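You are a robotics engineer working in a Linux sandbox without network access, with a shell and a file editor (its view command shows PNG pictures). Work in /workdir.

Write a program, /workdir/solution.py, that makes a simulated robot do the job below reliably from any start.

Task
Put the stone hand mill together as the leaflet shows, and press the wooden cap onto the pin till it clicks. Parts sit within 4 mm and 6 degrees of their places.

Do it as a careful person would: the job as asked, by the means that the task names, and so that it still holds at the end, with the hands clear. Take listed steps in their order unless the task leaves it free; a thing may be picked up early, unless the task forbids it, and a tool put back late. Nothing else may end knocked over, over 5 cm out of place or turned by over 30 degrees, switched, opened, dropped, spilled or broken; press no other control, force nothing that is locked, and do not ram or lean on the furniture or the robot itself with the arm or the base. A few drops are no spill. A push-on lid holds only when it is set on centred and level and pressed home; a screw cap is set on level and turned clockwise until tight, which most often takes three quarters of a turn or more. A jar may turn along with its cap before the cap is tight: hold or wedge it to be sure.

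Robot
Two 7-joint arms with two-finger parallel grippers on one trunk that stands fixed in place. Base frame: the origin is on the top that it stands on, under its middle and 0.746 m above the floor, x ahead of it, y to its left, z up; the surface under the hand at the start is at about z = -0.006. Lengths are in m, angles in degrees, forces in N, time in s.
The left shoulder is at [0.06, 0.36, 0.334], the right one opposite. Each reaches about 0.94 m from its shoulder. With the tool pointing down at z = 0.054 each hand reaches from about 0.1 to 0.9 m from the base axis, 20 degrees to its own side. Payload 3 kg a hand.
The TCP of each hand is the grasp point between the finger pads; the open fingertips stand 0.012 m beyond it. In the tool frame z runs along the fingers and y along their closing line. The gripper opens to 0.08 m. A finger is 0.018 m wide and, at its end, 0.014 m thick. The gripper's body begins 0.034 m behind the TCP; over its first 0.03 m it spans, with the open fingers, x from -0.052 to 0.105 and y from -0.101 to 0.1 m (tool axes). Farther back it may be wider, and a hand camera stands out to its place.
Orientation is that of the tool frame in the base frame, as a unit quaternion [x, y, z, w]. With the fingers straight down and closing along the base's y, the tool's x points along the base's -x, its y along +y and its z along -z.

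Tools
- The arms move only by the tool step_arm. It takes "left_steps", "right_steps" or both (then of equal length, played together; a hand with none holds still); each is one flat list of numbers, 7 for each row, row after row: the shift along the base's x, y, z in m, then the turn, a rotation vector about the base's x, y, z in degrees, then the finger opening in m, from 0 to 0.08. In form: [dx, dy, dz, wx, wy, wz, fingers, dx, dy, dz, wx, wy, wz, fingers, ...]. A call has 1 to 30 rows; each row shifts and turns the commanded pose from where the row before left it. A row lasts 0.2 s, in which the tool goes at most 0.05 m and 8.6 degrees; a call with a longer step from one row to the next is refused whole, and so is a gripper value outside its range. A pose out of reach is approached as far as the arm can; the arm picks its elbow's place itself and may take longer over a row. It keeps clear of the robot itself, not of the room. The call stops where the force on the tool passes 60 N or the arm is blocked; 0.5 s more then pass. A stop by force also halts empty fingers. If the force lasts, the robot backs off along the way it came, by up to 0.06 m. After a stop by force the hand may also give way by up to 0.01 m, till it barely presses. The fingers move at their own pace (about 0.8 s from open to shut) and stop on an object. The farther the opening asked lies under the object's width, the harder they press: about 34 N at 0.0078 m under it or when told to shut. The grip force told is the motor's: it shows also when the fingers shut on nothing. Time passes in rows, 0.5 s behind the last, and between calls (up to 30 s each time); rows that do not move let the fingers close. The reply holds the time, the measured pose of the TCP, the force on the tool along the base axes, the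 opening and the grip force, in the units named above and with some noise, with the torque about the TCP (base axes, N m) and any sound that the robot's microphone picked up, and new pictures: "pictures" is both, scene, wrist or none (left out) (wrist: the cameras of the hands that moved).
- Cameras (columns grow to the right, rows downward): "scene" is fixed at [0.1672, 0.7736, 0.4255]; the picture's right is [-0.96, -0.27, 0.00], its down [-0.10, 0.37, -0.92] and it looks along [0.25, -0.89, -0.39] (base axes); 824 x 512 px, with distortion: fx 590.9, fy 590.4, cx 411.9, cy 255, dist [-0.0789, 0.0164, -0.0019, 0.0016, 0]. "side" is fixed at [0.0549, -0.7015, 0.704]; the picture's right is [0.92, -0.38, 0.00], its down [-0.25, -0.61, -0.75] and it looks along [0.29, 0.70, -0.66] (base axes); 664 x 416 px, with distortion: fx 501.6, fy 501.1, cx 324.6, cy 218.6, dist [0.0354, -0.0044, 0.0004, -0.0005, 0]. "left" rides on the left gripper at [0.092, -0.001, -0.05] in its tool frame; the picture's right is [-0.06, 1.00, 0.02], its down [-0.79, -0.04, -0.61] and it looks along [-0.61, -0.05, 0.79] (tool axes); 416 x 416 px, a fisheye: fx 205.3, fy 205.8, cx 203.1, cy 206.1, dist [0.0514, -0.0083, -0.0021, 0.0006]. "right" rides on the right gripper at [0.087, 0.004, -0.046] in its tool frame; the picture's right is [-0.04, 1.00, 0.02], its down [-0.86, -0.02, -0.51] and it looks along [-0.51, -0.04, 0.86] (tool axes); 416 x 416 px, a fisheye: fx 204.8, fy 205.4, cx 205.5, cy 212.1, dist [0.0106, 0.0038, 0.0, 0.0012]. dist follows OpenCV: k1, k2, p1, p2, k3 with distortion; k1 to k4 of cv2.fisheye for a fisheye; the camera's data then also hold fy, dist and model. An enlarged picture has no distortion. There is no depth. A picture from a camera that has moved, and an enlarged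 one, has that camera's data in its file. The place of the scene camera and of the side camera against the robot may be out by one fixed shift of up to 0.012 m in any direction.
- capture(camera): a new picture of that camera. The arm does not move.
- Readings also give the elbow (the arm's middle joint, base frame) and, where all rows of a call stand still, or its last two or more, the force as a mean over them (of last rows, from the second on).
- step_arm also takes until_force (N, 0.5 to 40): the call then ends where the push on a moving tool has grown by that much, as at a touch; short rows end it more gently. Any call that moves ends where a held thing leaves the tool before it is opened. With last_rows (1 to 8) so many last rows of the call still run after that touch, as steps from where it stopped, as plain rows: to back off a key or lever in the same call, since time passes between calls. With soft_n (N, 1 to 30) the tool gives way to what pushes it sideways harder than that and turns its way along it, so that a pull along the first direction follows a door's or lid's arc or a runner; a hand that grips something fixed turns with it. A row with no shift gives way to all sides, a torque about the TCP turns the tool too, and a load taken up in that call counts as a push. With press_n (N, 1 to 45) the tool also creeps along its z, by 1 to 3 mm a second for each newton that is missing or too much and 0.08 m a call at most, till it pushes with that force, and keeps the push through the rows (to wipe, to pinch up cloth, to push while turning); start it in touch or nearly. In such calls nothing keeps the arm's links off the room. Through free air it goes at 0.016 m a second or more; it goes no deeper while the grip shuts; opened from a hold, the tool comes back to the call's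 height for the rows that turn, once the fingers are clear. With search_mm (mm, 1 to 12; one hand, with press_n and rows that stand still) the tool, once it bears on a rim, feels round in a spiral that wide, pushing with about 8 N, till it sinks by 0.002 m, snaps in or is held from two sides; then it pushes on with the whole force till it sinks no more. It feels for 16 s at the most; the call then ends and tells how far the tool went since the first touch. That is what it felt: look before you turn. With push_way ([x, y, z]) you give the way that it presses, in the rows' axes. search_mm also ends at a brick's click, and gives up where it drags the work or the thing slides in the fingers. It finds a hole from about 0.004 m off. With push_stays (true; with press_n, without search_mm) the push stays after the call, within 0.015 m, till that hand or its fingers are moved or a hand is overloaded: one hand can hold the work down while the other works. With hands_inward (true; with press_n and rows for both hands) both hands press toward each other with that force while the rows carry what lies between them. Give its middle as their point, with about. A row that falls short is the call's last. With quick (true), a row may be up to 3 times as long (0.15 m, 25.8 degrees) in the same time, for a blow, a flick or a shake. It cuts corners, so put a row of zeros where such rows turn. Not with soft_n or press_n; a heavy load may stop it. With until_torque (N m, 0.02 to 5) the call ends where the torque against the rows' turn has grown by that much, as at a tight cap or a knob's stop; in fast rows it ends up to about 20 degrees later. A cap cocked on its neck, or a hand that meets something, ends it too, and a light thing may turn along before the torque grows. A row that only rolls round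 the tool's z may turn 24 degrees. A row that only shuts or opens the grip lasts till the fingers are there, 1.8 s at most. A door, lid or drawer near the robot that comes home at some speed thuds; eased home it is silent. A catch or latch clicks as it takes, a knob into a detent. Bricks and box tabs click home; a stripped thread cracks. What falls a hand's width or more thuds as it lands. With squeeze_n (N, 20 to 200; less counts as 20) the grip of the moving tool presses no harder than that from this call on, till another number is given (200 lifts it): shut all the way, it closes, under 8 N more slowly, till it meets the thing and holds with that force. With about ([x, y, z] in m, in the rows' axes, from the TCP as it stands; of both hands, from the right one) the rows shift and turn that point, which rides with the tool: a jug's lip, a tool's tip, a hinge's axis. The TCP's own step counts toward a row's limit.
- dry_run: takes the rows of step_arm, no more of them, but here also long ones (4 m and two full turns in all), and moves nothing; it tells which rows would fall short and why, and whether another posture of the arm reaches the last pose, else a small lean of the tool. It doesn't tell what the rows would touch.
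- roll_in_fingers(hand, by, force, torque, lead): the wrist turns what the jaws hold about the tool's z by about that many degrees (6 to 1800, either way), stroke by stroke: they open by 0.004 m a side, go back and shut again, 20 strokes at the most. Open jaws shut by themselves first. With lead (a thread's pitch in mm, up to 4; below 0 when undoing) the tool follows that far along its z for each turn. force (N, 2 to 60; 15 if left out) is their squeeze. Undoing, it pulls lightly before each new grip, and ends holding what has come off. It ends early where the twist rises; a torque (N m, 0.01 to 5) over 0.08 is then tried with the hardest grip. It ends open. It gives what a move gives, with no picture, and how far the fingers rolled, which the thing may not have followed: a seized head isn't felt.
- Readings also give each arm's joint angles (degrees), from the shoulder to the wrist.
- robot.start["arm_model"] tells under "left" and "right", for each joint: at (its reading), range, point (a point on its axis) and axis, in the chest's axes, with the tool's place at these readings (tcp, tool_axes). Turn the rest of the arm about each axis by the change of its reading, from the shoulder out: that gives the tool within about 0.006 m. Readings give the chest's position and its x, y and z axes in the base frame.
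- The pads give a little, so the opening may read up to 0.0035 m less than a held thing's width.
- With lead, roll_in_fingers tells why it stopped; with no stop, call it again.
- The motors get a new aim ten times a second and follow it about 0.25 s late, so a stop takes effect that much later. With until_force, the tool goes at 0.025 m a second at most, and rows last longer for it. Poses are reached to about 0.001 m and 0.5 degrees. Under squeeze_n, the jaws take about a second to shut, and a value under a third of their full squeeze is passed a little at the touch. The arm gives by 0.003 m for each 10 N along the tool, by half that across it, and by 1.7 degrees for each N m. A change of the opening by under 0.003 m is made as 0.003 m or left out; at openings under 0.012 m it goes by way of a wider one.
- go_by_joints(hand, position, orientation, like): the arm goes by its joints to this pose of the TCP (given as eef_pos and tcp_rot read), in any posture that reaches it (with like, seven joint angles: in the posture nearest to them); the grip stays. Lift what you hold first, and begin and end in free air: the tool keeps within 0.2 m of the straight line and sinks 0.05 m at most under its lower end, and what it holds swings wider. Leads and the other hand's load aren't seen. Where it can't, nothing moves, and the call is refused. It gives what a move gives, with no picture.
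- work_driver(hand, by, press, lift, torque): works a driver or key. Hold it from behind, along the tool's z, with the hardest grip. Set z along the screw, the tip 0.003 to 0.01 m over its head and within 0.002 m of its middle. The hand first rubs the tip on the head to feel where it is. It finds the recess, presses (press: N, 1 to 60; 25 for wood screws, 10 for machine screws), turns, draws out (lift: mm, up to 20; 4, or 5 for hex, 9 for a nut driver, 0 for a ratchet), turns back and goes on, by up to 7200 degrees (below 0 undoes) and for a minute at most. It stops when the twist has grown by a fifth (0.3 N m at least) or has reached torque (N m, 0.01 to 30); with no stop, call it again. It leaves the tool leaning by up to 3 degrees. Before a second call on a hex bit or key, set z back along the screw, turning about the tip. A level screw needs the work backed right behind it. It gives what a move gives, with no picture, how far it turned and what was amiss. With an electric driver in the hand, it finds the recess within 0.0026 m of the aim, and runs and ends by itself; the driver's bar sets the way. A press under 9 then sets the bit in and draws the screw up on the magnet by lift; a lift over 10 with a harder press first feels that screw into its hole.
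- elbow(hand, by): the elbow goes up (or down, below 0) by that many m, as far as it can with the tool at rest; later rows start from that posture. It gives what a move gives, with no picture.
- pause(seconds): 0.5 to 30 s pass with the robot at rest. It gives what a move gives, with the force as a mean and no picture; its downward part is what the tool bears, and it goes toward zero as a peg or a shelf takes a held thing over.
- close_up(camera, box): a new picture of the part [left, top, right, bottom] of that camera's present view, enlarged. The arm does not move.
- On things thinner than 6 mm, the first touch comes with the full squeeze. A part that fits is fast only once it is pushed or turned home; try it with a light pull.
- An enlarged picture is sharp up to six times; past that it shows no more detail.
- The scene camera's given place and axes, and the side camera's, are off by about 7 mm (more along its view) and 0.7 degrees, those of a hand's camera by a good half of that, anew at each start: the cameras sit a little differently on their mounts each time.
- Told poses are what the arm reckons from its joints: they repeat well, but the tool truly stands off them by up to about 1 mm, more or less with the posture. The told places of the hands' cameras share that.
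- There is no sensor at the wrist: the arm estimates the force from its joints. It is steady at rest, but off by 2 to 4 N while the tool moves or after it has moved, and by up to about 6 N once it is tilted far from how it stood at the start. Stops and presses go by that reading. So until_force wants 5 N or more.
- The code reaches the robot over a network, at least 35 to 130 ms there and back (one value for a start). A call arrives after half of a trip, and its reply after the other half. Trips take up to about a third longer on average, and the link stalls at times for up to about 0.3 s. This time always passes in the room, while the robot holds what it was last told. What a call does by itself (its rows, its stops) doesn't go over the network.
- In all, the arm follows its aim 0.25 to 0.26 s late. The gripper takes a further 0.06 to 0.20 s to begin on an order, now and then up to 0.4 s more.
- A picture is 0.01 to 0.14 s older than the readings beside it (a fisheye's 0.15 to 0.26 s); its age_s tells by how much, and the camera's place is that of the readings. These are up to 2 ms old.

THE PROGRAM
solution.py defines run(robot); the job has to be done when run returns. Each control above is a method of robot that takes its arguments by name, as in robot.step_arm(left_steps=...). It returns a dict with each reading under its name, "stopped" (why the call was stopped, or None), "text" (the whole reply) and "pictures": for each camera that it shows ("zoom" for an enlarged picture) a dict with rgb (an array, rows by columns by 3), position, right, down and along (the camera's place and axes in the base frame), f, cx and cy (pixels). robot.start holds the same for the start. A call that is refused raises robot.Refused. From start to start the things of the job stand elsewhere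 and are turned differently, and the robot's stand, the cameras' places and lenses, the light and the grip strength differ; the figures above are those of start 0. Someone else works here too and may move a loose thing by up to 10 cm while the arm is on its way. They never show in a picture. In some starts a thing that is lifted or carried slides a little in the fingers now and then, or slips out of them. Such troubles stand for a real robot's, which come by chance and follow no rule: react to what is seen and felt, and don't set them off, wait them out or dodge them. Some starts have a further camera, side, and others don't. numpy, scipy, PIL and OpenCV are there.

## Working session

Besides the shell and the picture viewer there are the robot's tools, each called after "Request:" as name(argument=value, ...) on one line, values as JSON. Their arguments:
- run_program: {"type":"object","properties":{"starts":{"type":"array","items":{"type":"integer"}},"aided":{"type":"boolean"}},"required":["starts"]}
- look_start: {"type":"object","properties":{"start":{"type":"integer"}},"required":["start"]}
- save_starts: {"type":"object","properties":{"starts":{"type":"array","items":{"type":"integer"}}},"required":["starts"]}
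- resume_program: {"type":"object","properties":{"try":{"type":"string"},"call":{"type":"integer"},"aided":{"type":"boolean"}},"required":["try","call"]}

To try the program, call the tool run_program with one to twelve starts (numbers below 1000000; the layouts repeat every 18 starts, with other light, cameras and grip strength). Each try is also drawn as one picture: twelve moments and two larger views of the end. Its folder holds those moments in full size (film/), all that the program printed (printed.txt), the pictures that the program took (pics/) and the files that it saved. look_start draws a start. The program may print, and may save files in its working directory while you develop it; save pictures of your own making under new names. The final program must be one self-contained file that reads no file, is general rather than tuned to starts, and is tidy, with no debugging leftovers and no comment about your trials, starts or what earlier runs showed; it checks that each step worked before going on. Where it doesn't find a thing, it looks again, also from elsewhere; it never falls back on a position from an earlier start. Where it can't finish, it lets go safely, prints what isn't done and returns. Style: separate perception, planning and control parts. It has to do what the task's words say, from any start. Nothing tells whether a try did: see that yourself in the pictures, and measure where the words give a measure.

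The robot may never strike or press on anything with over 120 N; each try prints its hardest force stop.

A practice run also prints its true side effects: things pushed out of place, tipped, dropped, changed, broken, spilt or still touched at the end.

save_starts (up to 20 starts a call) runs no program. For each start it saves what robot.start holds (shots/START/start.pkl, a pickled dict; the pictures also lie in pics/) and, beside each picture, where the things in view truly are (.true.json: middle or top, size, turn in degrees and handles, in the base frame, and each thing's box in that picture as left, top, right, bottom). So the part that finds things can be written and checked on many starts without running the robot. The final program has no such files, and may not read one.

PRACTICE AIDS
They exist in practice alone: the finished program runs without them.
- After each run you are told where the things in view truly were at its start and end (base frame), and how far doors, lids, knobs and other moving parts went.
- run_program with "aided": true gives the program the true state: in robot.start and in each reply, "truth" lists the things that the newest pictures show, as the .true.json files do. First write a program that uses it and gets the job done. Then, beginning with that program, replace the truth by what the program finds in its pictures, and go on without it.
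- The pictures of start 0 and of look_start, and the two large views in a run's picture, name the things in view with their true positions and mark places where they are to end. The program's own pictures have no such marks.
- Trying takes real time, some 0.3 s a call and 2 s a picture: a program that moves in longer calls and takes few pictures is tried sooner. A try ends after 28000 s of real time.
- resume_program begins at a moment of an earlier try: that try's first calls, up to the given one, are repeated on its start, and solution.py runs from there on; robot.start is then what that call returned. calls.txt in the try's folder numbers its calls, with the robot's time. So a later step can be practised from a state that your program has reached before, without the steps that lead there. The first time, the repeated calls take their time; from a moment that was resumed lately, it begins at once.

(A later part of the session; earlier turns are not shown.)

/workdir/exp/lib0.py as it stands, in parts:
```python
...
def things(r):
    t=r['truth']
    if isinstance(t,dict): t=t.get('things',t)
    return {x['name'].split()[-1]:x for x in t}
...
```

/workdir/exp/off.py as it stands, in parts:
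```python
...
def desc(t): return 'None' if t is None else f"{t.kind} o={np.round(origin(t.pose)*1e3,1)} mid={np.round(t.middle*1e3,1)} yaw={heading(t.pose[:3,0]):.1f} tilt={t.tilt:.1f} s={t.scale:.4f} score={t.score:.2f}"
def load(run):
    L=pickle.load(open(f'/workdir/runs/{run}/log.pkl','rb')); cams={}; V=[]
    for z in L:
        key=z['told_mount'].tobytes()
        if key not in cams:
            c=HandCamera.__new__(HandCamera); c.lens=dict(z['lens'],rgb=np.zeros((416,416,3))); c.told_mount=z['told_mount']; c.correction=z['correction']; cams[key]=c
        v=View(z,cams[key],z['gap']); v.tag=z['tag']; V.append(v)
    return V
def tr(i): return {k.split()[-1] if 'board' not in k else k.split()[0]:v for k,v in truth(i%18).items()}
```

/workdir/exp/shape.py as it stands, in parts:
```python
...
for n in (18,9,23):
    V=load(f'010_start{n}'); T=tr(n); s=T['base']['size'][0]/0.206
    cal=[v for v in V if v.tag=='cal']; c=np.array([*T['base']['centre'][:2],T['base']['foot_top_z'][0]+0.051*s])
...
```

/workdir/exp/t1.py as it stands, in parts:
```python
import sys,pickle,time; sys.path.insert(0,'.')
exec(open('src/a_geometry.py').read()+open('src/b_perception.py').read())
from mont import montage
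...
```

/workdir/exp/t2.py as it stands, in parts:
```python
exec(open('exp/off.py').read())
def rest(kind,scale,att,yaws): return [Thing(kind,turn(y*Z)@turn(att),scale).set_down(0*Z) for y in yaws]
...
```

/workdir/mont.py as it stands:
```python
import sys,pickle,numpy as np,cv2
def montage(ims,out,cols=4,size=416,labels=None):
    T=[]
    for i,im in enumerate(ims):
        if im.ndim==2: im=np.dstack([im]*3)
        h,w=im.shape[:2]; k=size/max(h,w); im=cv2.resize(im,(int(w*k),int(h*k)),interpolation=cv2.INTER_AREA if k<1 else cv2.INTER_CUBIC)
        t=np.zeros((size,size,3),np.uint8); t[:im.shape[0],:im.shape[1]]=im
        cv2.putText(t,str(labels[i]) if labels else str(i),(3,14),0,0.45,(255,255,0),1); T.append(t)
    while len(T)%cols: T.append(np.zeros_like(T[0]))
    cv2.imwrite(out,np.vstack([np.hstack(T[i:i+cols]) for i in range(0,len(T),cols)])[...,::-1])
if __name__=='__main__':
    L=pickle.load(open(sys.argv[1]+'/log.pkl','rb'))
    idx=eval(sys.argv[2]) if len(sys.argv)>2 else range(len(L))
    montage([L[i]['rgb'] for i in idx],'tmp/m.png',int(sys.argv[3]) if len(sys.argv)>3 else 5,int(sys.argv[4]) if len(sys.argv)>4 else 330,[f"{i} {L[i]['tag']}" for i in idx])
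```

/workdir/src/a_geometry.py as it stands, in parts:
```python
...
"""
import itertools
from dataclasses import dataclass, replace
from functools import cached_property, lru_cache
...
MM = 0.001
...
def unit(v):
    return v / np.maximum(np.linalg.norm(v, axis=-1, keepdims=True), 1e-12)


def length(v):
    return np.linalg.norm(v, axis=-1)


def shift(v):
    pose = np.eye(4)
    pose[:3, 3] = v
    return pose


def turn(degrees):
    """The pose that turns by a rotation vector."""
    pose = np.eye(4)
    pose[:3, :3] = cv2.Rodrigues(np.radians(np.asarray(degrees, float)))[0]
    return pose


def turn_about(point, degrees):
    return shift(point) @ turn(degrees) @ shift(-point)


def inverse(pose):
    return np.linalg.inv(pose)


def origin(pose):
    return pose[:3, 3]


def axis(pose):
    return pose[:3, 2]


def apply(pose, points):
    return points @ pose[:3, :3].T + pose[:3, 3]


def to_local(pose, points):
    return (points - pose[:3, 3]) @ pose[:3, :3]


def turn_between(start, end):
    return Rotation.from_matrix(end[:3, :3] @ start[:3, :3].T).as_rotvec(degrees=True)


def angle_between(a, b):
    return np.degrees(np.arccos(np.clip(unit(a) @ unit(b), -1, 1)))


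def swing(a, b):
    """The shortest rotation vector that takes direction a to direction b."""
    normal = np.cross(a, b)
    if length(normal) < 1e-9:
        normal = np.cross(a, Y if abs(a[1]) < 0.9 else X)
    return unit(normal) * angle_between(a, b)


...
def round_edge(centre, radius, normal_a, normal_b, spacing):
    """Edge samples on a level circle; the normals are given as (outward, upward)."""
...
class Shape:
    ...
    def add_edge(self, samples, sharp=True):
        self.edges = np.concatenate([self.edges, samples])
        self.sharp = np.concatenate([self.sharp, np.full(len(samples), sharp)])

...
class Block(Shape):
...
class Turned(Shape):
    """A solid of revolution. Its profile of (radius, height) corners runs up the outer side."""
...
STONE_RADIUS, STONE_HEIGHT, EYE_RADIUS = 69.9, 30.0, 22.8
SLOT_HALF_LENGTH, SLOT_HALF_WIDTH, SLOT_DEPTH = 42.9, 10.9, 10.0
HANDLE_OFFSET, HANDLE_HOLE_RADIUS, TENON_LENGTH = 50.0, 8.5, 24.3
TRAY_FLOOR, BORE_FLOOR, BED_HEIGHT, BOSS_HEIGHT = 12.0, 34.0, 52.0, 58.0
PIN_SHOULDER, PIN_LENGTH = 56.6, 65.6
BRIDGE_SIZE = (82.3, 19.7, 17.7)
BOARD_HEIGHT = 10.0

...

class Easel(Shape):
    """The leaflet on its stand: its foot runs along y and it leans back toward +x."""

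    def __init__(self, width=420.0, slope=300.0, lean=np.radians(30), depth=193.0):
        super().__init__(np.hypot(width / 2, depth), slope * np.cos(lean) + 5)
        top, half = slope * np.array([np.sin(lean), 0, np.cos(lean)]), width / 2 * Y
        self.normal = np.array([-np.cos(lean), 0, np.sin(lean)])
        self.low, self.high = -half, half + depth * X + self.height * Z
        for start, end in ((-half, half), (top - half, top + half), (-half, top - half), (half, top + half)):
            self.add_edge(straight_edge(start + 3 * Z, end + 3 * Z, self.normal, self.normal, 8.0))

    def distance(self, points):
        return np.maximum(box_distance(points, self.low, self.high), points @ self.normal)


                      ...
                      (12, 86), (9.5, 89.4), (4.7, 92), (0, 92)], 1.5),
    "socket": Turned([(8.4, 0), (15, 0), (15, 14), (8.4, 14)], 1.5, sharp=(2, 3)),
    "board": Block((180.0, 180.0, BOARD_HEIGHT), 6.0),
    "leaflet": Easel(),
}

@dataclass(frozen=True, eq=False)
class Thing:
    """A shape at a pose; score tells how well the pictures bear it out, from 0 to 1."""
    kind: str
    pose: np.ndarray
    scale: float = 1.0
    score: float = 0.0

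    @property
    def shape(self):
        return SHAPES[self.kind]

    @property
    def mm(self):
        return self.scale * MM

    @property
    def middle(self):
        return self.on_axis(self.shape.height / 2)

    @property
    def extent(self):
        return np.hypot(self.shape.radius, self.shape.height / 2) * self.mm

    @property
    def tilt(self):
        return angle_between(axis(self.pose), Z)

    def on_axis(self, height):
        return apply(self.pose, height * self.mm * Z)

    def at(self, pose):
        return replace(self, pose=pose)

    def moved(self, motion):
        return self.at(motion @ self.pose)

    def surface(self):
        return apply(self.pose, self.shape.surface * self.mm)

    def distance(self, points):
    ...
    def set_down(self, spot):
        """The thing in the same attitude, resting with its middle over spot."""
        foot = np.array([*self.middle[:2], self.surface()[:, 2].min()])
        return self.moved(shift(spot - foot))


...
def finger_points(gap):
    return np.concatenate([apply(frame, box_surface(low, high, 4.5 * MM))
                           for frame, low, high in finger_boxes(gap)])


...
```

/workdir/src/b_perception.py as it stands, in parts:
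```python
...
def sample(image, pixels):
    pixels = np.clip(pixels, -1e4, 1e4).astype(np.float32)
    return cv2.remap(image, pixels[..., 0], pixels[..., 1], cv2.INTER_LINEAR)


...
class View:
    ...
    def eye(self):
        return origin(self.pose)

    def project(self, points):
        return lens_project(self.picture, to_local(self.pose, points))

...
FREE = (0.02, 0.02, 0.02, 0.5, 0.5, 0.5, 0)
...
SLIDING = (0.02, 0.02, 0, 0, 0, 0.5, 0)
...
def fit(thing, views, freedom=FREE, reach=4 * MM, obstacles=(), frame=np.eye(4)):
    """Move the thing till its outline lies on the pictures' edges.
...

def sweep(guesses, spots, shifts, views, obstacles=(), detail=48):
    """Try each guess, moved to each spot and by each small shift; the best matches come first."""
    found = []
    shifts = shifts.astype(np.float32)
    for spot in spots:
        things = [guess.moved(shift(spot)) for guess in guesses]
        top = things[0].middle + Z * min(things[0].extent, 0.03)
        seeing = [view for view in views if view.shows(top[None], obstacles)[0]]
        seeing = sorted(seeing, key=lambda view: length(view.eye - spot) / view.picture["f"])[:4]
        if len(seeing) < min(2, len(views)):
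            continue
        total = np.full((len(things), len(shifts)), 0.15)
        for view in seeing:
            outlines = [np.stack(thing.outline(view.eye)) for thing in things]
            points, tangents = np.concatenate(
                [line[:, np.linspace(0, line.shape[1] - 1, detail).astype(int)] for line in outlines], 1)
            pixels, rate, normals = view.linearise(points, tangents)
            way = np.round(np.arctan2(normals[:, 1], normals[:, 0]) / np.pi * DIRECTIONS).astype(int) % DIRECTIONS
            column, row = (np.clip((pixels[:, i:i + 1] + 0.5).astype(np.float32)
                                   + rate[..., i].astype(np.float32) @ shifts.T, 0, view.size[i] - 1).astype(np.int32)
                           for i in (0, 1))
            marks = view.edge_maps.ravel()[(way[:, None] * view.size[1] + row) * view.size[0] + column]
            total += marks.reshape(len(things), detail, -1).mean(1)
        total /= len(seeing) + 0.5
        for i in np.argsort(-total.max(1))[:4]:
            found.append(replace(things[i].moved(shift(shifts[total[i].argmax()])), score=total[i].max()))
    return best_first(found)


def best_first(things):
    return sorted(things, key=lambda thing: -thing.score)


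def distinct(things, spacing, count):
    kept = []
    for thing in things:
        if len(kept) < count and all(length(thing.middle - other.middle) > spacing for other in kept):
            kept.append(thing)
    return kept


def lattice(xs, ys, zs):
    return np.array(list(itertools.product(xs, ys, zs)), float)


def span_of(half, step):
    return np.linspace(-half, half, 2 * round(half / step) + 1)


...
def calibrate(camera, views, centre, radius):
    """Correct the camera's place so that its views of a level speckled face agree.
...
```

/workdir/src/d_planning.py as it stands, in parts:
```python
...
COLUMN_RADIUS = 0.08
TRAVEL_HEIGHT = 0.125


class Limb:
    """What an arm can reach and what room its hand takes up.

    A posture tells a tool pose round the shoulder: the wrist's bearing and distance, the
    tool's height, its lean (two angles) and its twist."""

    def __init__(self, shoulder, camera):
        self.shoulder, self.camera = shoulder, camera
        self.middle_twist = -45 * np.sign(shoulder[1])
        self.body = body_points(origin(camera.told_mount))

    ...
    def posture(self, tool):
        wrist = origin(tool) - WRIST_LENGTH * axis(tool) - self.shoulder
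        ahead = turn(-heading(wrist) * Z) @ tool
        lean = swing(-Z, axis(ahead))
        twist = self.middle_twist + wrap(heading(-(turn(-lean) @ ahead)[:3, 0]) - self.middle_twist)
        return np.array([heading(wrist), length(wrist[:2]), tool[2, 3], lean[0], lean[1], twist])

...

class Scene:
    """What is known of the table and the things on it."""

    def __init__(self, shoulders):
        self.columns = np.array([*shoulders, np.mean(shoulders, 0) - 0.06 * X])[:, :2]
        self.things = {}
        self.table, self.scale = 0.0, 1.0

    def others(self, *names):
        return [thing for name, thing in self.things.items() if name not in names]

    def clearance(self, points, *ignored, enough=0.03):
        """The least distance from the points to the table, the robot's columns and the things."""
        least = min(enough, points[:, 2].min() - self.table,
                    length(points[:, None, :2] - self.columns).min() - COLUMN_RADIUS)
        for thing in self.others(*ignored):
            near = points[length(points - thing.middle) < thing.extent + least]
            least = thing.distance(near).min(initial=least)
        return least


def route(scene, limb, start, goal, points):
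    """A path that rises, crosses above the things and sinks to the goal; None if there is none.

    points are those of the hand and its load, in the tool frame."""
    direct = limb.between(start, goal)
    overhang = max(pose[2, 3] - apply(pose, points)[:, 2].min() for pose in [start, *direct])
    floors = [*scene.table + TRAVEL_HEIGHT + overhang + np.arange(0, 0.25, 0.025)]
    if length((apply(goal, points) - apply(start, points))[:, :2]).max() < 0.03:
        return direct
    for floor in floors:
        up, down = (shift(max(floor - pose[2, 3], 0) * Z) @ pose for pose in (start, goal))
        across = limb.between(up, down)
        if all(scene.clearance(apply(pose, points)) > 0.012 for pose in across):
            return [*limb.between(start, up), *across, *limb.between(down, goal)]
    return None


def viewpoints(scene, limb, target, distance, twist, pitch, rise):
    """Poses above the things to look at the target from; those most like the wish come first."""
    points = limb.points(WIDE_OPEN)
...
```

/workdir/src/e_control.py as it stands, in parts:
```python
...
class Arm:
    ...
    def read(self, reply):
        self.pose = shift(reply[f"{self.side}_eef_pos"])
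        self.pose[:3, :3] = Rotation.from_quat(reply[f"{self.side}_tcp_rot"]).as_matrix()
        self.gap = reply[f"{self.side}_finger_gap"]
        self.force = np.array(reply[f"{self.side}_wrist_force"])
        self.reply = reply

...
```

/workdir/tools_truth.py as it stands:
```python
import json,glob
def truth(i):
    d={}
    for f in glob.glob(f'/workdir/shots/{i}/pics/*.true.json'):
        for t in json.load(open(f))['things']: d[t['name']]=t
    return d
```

View /workdir/tmp/m.png

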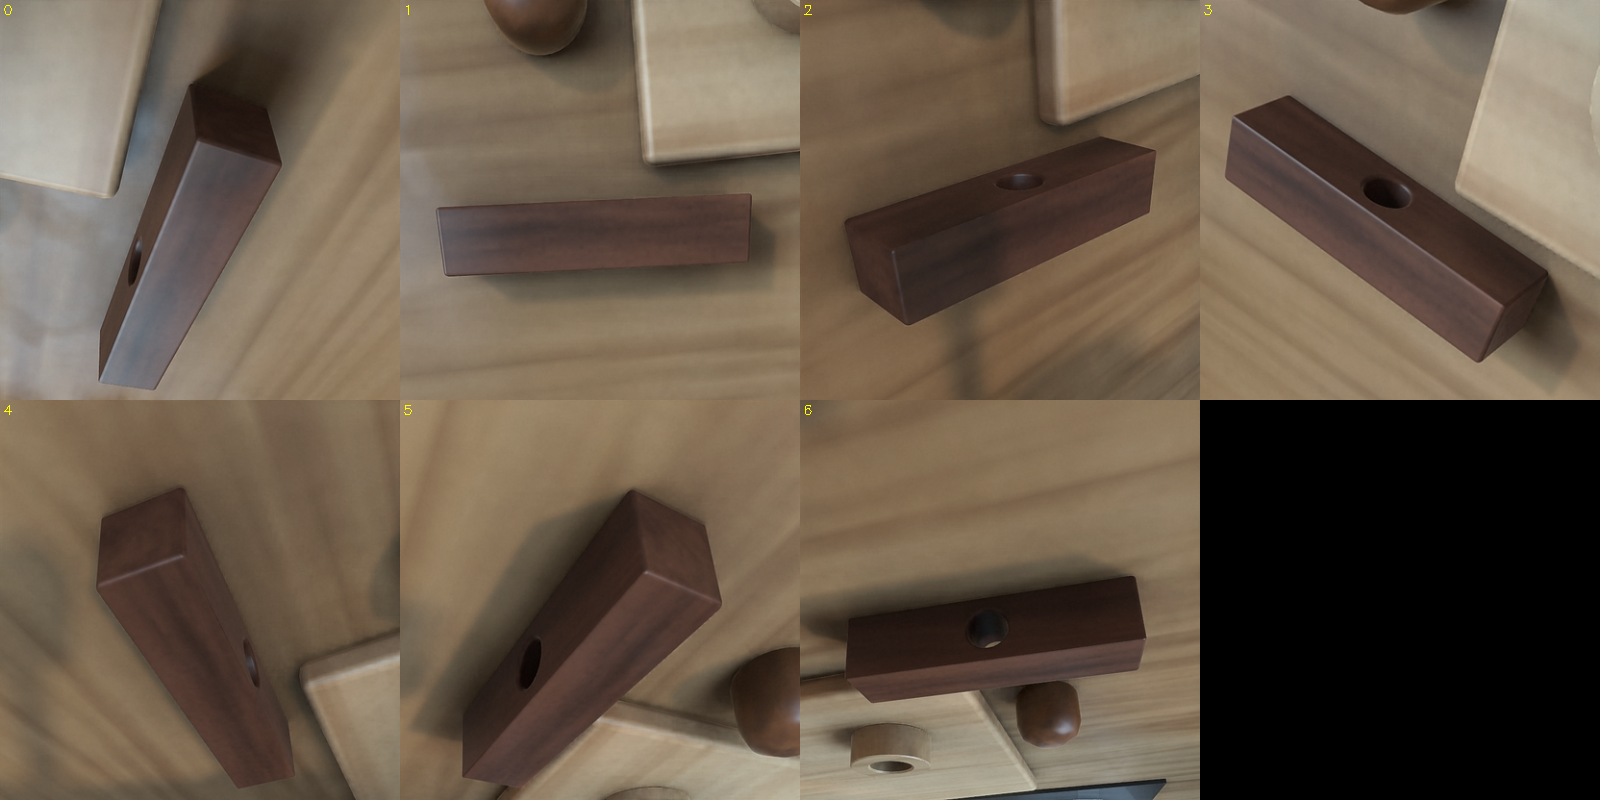

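```bash
cd /workdir && cat > tmp/t.py <<'EOF'
exec(open('exp/off.py').read())
ims=[];lab=[]
for n,pose in ((23,shift([0.41,-0.349,0.008])@turn(-89*Z)@turn(90*X)@shift(-0.0095*Z)),(18,shift([0.4067,-0.3686,-0.0057])@turn(-65.5*Z))):
    V=load(f'010_start{n}'); T=tr(n); cal=[v for v in V if v.tag=='cal']; s=T['base']['size'][0]/0.21; calibrate(cal[0].camera,cal,np.array(T['base']['centre'])+0.023*Z,0.048)
    vs=[v for v in V if v.tag=='bridge']; b=fit(Thing('bridge',pose,s),vs); print(desc(b))
    for v in vs:
        bb=fit(b,[v],(0.001,0.001,0.001,0,0,0,0),reach=0.001)
        e=to_local(bb.pose,v.eye)/bb.mm; z=0 if e[2]<0 else 17.7
        t=span_of(10,0.07); g=np.dstack([*np.meshgrid(t,t),np.full((len(t),)*2,z)])
        im=sample(v.colour,v.project(apply(bb.pose,g*bb.mm))); im=np.clip(im*110/np.median(im),0,255).astype(np.uint8)
        for r in (5.9,6.9):
            for a in range(0,360,15): cv2.circle(im,tuple(int(round(len(t)/2+r/0.07*f(np.radians(a)))) for f in (np.cos,np.sin)),1,(0,255,0))
        ims.append(im); lab.append(f'{n} z{z} {90-angle_between(e-z*Z,Z):.0f}')
montage(ims,'tmp/m.png',7,280,lab)
EOF
python3 tmp/t.py
```

```text
bridge o=[ 419.2 -348.8    7.4] mid=[ 409.8 -349.     7.5] yaw=-88.9 tilt=89.7 s=1.0667 score=0.79
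bridge o=[ 406.6 -368.6   -5.7] mid=[ 406.6 -368.6    2.9] yaw=-65.6 tilt=0.1 s=0.9810 score=0.85
```

View /workdir/tmp/m.png

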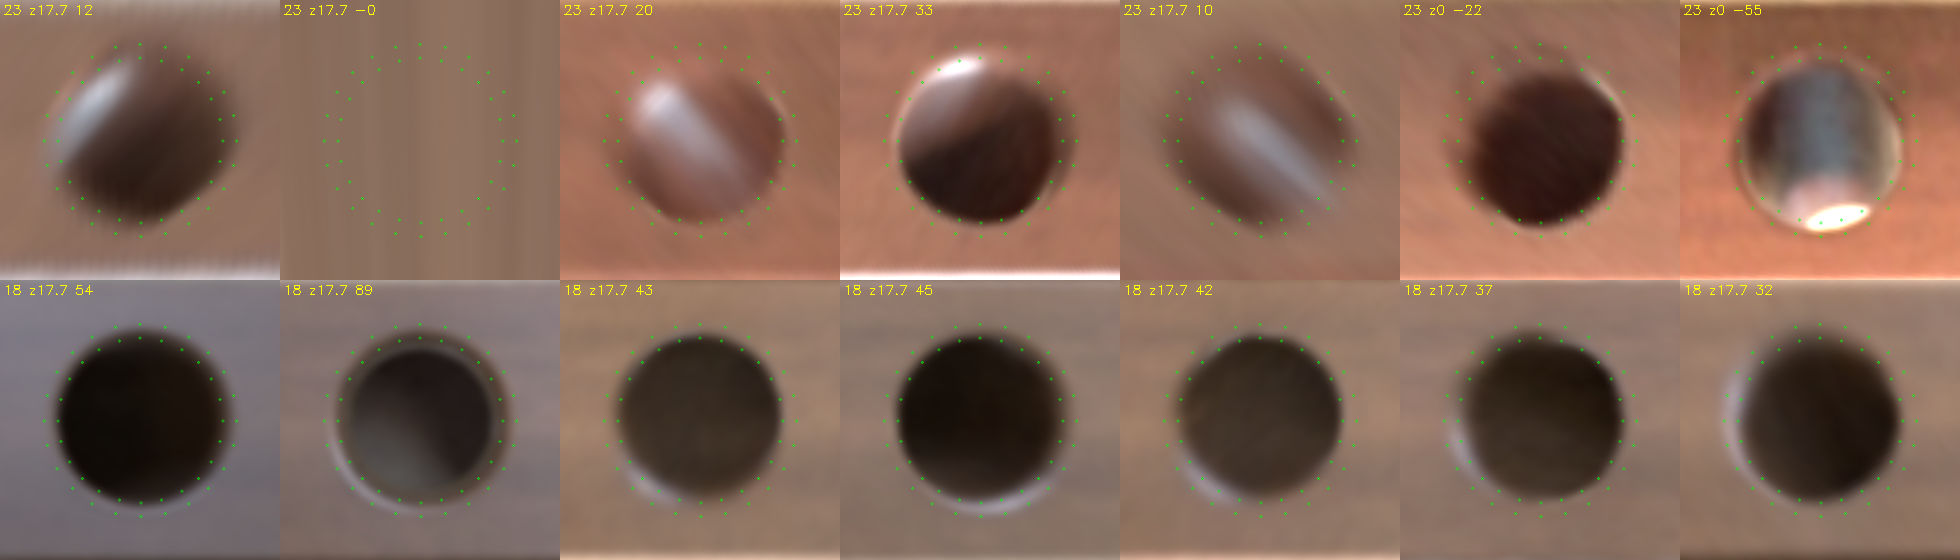

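```bash
cd /workdir
python3 - <<'EOF'
s=open('src/a_geometry.py').read()
s=s.replace('''class Easel(Shape):''','''class Rack(Block):
    """The board that carries two sockets."""

    def __init__(self):
        super().__init__(BOARD_SIZE, 6.0)
        self.socket = Turned([(8.4, 0), (15, 0), (15, 14), (8.4, 14)], 3.0)
        self.places = np.array([[-45, 45, BOARD_SIZE[2]], [45, 45, BOARD_SIZE[2]]])
        for place, (radius, height) in itertools.product(self.places, self.socket.corners[2:]):
            self.add_edge(round_edge(place + height * Z, radius, (0, 1), (0, 1), 3.0))

    def distance(self, points):
        sockets = [self.socket.distance(points - place) for place in self.places]
        return np.min([super().distance(points), *sockets], 0)


class Easel(Shape):''')
s=s.replace('BOARD_HEIGHT = 10.0','BOARD_SIZE = (180.0, 180.0, 10.0)')
s=s.replace('''    "socket": Turned([(8.4, 0), (15, 0), (15, 14), (8.4, 14)], 1.5, sharp=(2, 3)),
    "board": Block((180.0, 180.0, BOARD_HEIGHT), 6.0),
''','''    "board": Block(BOARD_SIZE, 6.0),
    "rack": Rack(),
''')
s=s.replace('''        self.low, self.high = -half, half + depth * X + self.height * Z
''','''        self.low, self.high = -half, half + depth * X + self.height * Z
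        self.surface = np.array([-half, half, top - half, top + half])
''')
open('src/a_geometry.py','w').write(s)
EOF
cat > src/c_finding.py <<'EOF'
# How each thing may rest: its tilt, and the turns to try with it (degrees).
ATTITUDES = {
    "base": [(0, [0])],
    "stone": [(0, range(0, 180, 15))],
    "pin": [(0, [0]), (90, range(0, 360, 10))],
    "bridge": [(0, range(0, 180, 8)), (10, range(0, 360, 10)), (90, range(0, 90, 30))],
    "cap": [(0, [0]), (90, range(0, 360, 60)), (180, [0])],
    "handle": [(0, [0]), (86, range(0, 360, 10))],
    "board": [(0, range(0, 90, 3))],
    "leaflet": [(0, range(-24, 25, 2))],
}
SIZES = np.arange(0.88, 1.13, 0.04)
CELL = 0.06
RECOGNISED = 0.5


def candidates(kind, scales, spots, views, obstacles=(), count=1):
    """The likeliest places of a thing that rests near one of the spots, the best first."""
    guesses = [Thing(kind, turn(yaw * Z) @ turn(tilt * Y), scale).set_down(0 * Z)
               for scale in scales for tilt, yaws in ATTITUDES[kind] for yaw in yaws]
    steps = span_of(CELL / 2, 3 * MM)
    found = sweep(guesses, spots, lattice(steps, steps, [0]), views, obstacles)
    apart = (thing for thing in found if all(other.distance(thing.middle) > -3 * MM for other in obstacles))
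    return distinct(apart, 0.02, count)


def look_alikes(thing):
    """The thing in those poses that are hard to tell apart from afar."""
    turns = {
        "stone": [0 * Z, 180 * Z],
        "pin": [0 * X, 180 * X],
        "handle": [0 * X, 180 * X],
        "bridge": [angle * X for angle in range(0, 180, 30)],
        "cap": [0 * X, 180 * X, *(apply(turn(angle * Z), 90 * X) for angle in range(0, 360, 60))],
        "rack": [angle * Z for angle in range(0, 360, 90)],
    }.get(thing.kind, [0 * Z])
    return [thing.moved(turn_about(thing.middle, thing.pose[:3, :3] @ degrees)) for degrees in turns]


def levelled(thing):
    """The thing with that of its axes which is steepest set upright."""
    axes = np.concatenate([thing.pose[:3, :3].T, -thing.pose[:3, :3].T])
    return thing.moved(turn_about(thing.middle, swing(axes[axes[:, 2].argmax()], Z)))


def identify(guess, views, obstacles):
    """The exact pose of a thing that lies near the guess, from close views."""
    freedom = SLIDING if guess.kind in ("base", "rack") else FREE
    best = best_first([fit(thing, views, freedom, 6 * MM, obstacles) for thing in look_alikes(guess)])[0]
    starts = [best.moved(shift(step * axis(best.pose))) for step in span_of(freedom[2] / 2, 0.01)]
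    return best_first([fit(thing, views, freedom, 3 * MM, obstacles) for thing in starts])[0]
EOF
python3 - <<'EOF'
s=open('/workdir/src/b_perception.py').read()
s=s.replace('''def sweep(guesses, spots, shifts, views, obstacles=(), detail=48):
    """Try each guess, moved to each spot and by each small shift; the best matches come first."""
    found = []
''','''def sweep(guesses, spots, shifts, views, obstacles=()):
    """Try each guess, moved to each spot and by each small shift; the best matches come first."""
    found = []
    detail = 48 if len(guesses) > 30 else 96
''')
s=s.replace('''        if len(kept) < count and all(length(thing.middle - other.middle) > spacing for other in kept):
            kept.append(thing)
''','''        if all(length(thing.middle - other.middle) > spacing for other in kept):
            kept.append(thing)
        if len(kept) == count:
            break
''')
open('/workdir/src/b_perception.py','w').write(s)
s=open('/workdir/src/d_planning.py').read()
a=s.index('class Scene'); b=s.index('def route')
s=s[:a]+'''class Scene:
    """What is known of the table and the things on it."""

    def __init__(self, shoulders):
        self.columns = np.array([*shoulders, 0 * Z])[:, :2]
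        self.things = {}
        self.table, self.scale, self.midline = 0.0, 1.0, 0.0

    def add(self, thing):
        self.things[thing.kind] = thing

    def others(self, *kinds):
        return [thing for kind, thing in self.things.items() if kind not in kinds]

    def clearance(self, points, *ignored, enough=0.03):
        """The least distance from the points to the table, its ends, the robot's columns and the things."""
        least = min(enough, points[:, 2].min() - self.table,
                    WORK_HALF_WIDTH - np.abs(points[:, 1] - self.midline).max(),
                    length(points[:, None, :2] - self.columns).min() - COLUMN_RADIUS)
        for thing in self.others(*ignored):
            near = points[length(points - thing.middle) < thing.extent + least]
            least = thing.distance(near).min(initial=least)
        return least

    def spots(self, levels=(0,)):
        """A grid over the work area, at these heights above the table (nominal millimetres)."""
        return lattice(np.arange(0.12, 0.62, CELL), self.midline + span_of(WORK_HALF_WIDTH - CELL / 2, CELL),
                       self.table + np.array(levels) * self.scale * MM)

    def resting_spots(self):
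        """Where a loose part may rest: on the table, on a board, or on the mill."""
        base = self.things["base"]
        high = self.spots((BED_HEIGHT, BED_HEIGHT + STONE_HEIGHT))
        return np.concatenate([self.spots((0, BOARD_SIZE[2])), high[length((high - base.middle)[:, :2]) < 0.11]])

    def seat(self, kind):
        """The pose that a part has in the finished mill."""
        carrier, place = SEATS[kind]
        return self.things[carrier].pose @ shift(np.array(place) * self.scale * MM)

    def is_seated(self, kind):
        thing = self.things.get(kind)
        if thing is None or SEATS[kind][0] not in self.things:
            return False
        offset, skew = min((length(thing.middle - goal.middle), length(turn_between(thing.pose, goal.pose)))[::-1]
                           for goal in self.seated_poses(thing))[::-1]
        return offset < 3 * MM and (skew if kind == "bridge" else thing.tilt) < MOST_TILT[kind]

    def seated_poses(self, thing):
        if thing.kind == "bridge":
            turns = [0 * Z, 180 * Z, 180 * X, 180 * Y]
        else:
            turns = [angle * Z for angle in range(0, 360, 15)]
        seated = thing.at(self.seat(thing.kind))
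        return [seated.moved(turn_about(seated.middle, seated.pose[:3, :3] @ degrees)) for degrees in turns]


'''+s[b:]
s=s.replace('''TRAVEL_HEIGHT = 0.125
''','''TRAVEL_HEIGHT = 0.125
WORK_HALF_WIDTH = 0.57

# The parts in the leaflet's order, each with the part that carries it and its place on that part.
SEATS = {
    "pin": ("base", (0, 0, BORE_FLOOR)),
    "stone": ("base", (0, 0, BED_HEIGHT)),
    "bridge": ("stone", (0, 0, STONE_HEIGHT - SLOT_DEPTH)),
    "cap": ("base", (0, 0, BORE_FLOOR + PIN_SHOULDER)),
    "handle": ("stone", (0, HANDLE_OFFSET, STONE_HEIGHT - TENON_LENGTH)),
}
MOST_TILT = {"pin": 6, "stone": 1.5, "bridge": 3.5, "cap": 10, "handle": 5}
''')
s+='''

@dataclass(frozen=True, eq=False)
class Grip:
    """A tool pose in which the fingers close on a part where it lies."""
    tool: np.ndarray
    width: float
    cost: float

    @property
    def opening(self):
        return self.width + 12 * MM


@dataclass(frozen=True, eq=False)
class Plan:
    side: str
    grip: Grip
    goal: Thing
    cost: float


# Where on a pad the part may bear (along the tool's x and z, in mm), and what that costs.
PAD_CONTACTS = [(0, 1, 0), (0, 6, 0.3), (0, 8, 0.6), (4, 8, 1.2), (-4, 8, 1.2), (6, 9, 3), (-6, 9, 3)]


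def closing_on(line, up=Z):
    """The most nearly upright tool orientation that closes along the line."""
    pose = np.eye(4)
    across = unit(np.cross(up, line))
    pose[:3, :3] = np.column_stack([across, line, np.cross(across, line)])
    return pose


def stone_grips(stone):
    """One finger goes into the eye and one against the rim, clear of the slots."""
    wall = (STONE_RADIUS - EYE_RADIUS) * stone.mm + 2 * MM
    height = STONE_HEIGHT * stone.mm + np.interp(stone.scale, (0.93, 1.05), (3.5, 2)) * MM
    for side, slant, sign in itertools.product((90, 270), range(-30, 31, 10), (1, -1)):
        out = (stone.pose @ turn((side + slant) * Z))[:3, 0]
        place = origin(stone.pose) + out * (STONE_RADIUS * stone.mm - wall / 2) + axis(stone.pose) * height
        yield Grip(shift(place) @ closing_on(sign * out, axis(stone.pose)), wall, (slant / 25) ** 2)


def pinches(thing):
    """Ways to pinch a small part: a point in it, the closing line, the part's width there and a cost."""
    long_way, wide_way, up = thing.pose[:3, :3].T
    if thing.kind == "bridge":
        standing = abs(long_way[2]) > 0.7
        for line in (wide_way, -wide_way, up, -up):
            if abs(line[2]) < 0.72:
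                line = line if abs(line[2]) < 0.1 else unit(line - line[2] * Z)
                width = (abs(line @ wide_way) * BRIDGE_SIZE[1] + abs(line @ up) * BRIDGE_SIZE[2]) * thing.mm
                for offset in (0, 12, -12, 28, -28):
                    point = thing.middle + offset * thing.mm * long_way + (not standing) * 3 * MM * Z
                    yield point, line, width, (offset / 20) ** 2
        return
    heights, width = {"pin": ((46, 52), 10), "cap": ((9, 12), 26), "handle": ((70, 62), 26.5)}[thing.kind]
    if thing.tilt < 10:
        lines = [unit(np.cross(up, apply(turn(angle * Z), X))) for angle in range(0, 360, 15)]
    elif thing.tilt > 170:
        lines = [apply(turn(angle * Z), X) for angle in range(0, 360, 15)]
    else:
        lines = [sign * unit(np.cross(up, Z)) for sign in (1, -1)]
    for (rank, height), line in itertools.product(enumerate(heights), lines):
        yield thing.on_axis(height), line, width * thing.mm, 0.5 * rank


def grips(thing):
    if thing.kind == "stone":
        return list(stone_grips(thing))
    return [Grip(shift(point) @ closing_on(line) @ turn(pitch * Y) @ shift(-np.array([x, 0, z]) * MM), width,
                 cost + pad_cost)
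            for point, line, width, cost in pinches(thing) for pitch in range(-55, 56, 11)
            for x, z, pad_cost in PAD_CONTACTS if x * pitch < 0 or x == 0]


def posture_cost(limb, tool):
    """How awkward it is for the arm to come down to a pose; infinite where it cannot."""
    ease = min(limb.ease(shift(height * Z) @ tool) for height in (0, TRAVEL_HEIGHT))
    roll, pitch, twist = limb.posture(tool)[3:]
    if ease < 0 or np.hypot(roll, pitch) > 60:
        return np.inf
    return (roll / 12) ** 2 + (pitch / 22) ** 2 + (twist / 130) ** 2 + 4 * max(1 - ease / 0.05, 0) ** 2


def crowding_cost(scene, limb, tool, opening, thing):
    """How close the hand comes to anything on its way down to a pose where it holds the thing."""
    heights = np.array([0, 0.015, 0.04, 0.07])[:, None, None] * Z
    fingers, body = ((apply(tool, points) + heights).reshape(-1, 3)
                     for points in (finger_points(round(opening, 3)), limb.body))
    ignored = ("stone", "pin") if thing.kind == "stone" else (thing.kind,)
    by_fingers = scene.clearance(fingers, *ignored, enough=6 * MM)
    if by_fingers < 1 * MM:
        return np.inf
    by_body = min(scene.clearance(body, thing.kind), thing.distance(apply(tool, limb.body)).min() + 2 * MM)
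    if by_body < 5 * MM:
        return np.inf
    return 2 * (1 - by_fingers / (6 * MM)) ** 2 + 4 * max(1 - by_body / 0.015, 0) ** 2


def plans(scene, limbs, thing, goals, most_lean=90):
    """Ways to take the thing to one of the goals in one grip, the best first.

    Cheap estimates are refined only while they lead the queue."""
    def refinements(side, grip):
        limb = limbs[side]
        cost = grip.cost + posture_cost(limb, grip.tool)
        yield cost, None
        cost += crowding_cost(scene, limb, grip.tool, grip.opening, thing)
        yield cost, None
        hold = inverse(thing.pose) @ grip.tool
        ranked = sorted((posture_cost(limb, goal.pose @ hold) + extra, i) for i, (goal, extra) in enumerate(goals)
                        if angle_between(axis(goal.pose @ hold), -Z) <= most_lean)
        best = Plan(side, grip, thing, np.inf)
        for awkward, i in ranked[:8]:
            if cost + awkward >= best.cost:
                break
            yield cost + awkward, None
            goal = goals[i][0]
            total = cost + awkward + crowding_cost(scene, limb, goal.pose @ hold, grip.opening, goal)
            best = min(best, Plan(side, grip, goal, total), key=lambda plan: plan.cost)
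        yield best.cost, best
        yield np.inf, None

    queue = [(grip.cost + (angle_between(axis(grip.tool), -Z) / 22) ** 2, i, None, refinements(side, grip))
             for i, (side, grip) in enumerate(itertools.product(limbs, grips(thing)))]
    heapq.heapify(queue)
    while queue and queue[0][0] < np.inf:
        _, i, plan, steps = queue[0]
        if plan:
            yield plan
        cost, plan = next(steps)
        heapq.heapreplace(queue, (cost, i, plan, steps))


def free_spots(scene, limbs, thing):
    """Places on the bare table with room round them, near the thing and easy to reach."""
    spots = lattice(np.arange(0.18, 0.56, 0.02), scene.midline + span_of(0.44, 0.02), [scene.table])
    room = np.min([other.distance(spots + 4 * MM * Z) for other in scene.others(thing.kind)], 0)
    headroom = np.min([other.distance(spots + 0.07 * Z) for other in scene.others(thing.kind)], 0)
    chosen = []
    for limb in limbs.values():
        reach = length((spots - limb.shoulder)[:, :2])
        cost = (length(spots - thing.middle) / 0.2 + ((reach - 0.42) / 0.08) ** 2
                + np.maximum(0.09 - headroom, 0) / 0.01 + np.where(room > thing.extent + 0.015, 0, np.inf))
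        for _ in range(2):
            best = cost.argmin()
            if cost[best] < np.inf:
                chosen.append(spots[best])
                cost[length(spots - spots[best]) < 0.1] = np.inf
    return chosen


def staging_poses(scene, limbs, thing):
    """Poses on the table that bring an awkwardly lying part closer to its attitude in the mill.

    Returns lists of goals, the most helpful first."""
    def turned(direction, to):
        return thing.moved(turn_about(thing.middle, swing(direction, to)))

    long_way, _, up = thing.pose[:3, :3].T
    if thing.kind == "bridge":
        on_side = abs(up[2]) < 0.3 and abs(long_way[2]) < 0.7
        stages = [[turned(sign * (long_way if on_side else up), Z) for sign in (1, -1)]]
    else:
        stages = [[turned(up, Z)]]
        if thing.tilt > 120:
            stages.append([turned(up, apply(turn(angle * Z), X)) for angle in range(0, 360, 30)])
    spots = free_spots(scene, limbs, thing)
    return [[(attitude.moved(turn(yaw * Z)).set_down(spot), length(spot - thing.middle) / 0.2)
             for attitude in stage for spot in spots for yaw in range(0, 360, 20)]
            for stage in [*stages, [thing]]]
'''
open('/workdir/src/d_planning.py','w').write(s)
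s=open('/workdir/src/a_geometry.py').read()
s=s.replace('import itertools\n','import heapq\nimport itertools\n')
open('/workdir/src/a_geometry.py','w').write(s)
EOF
```

```text
(no output)
```

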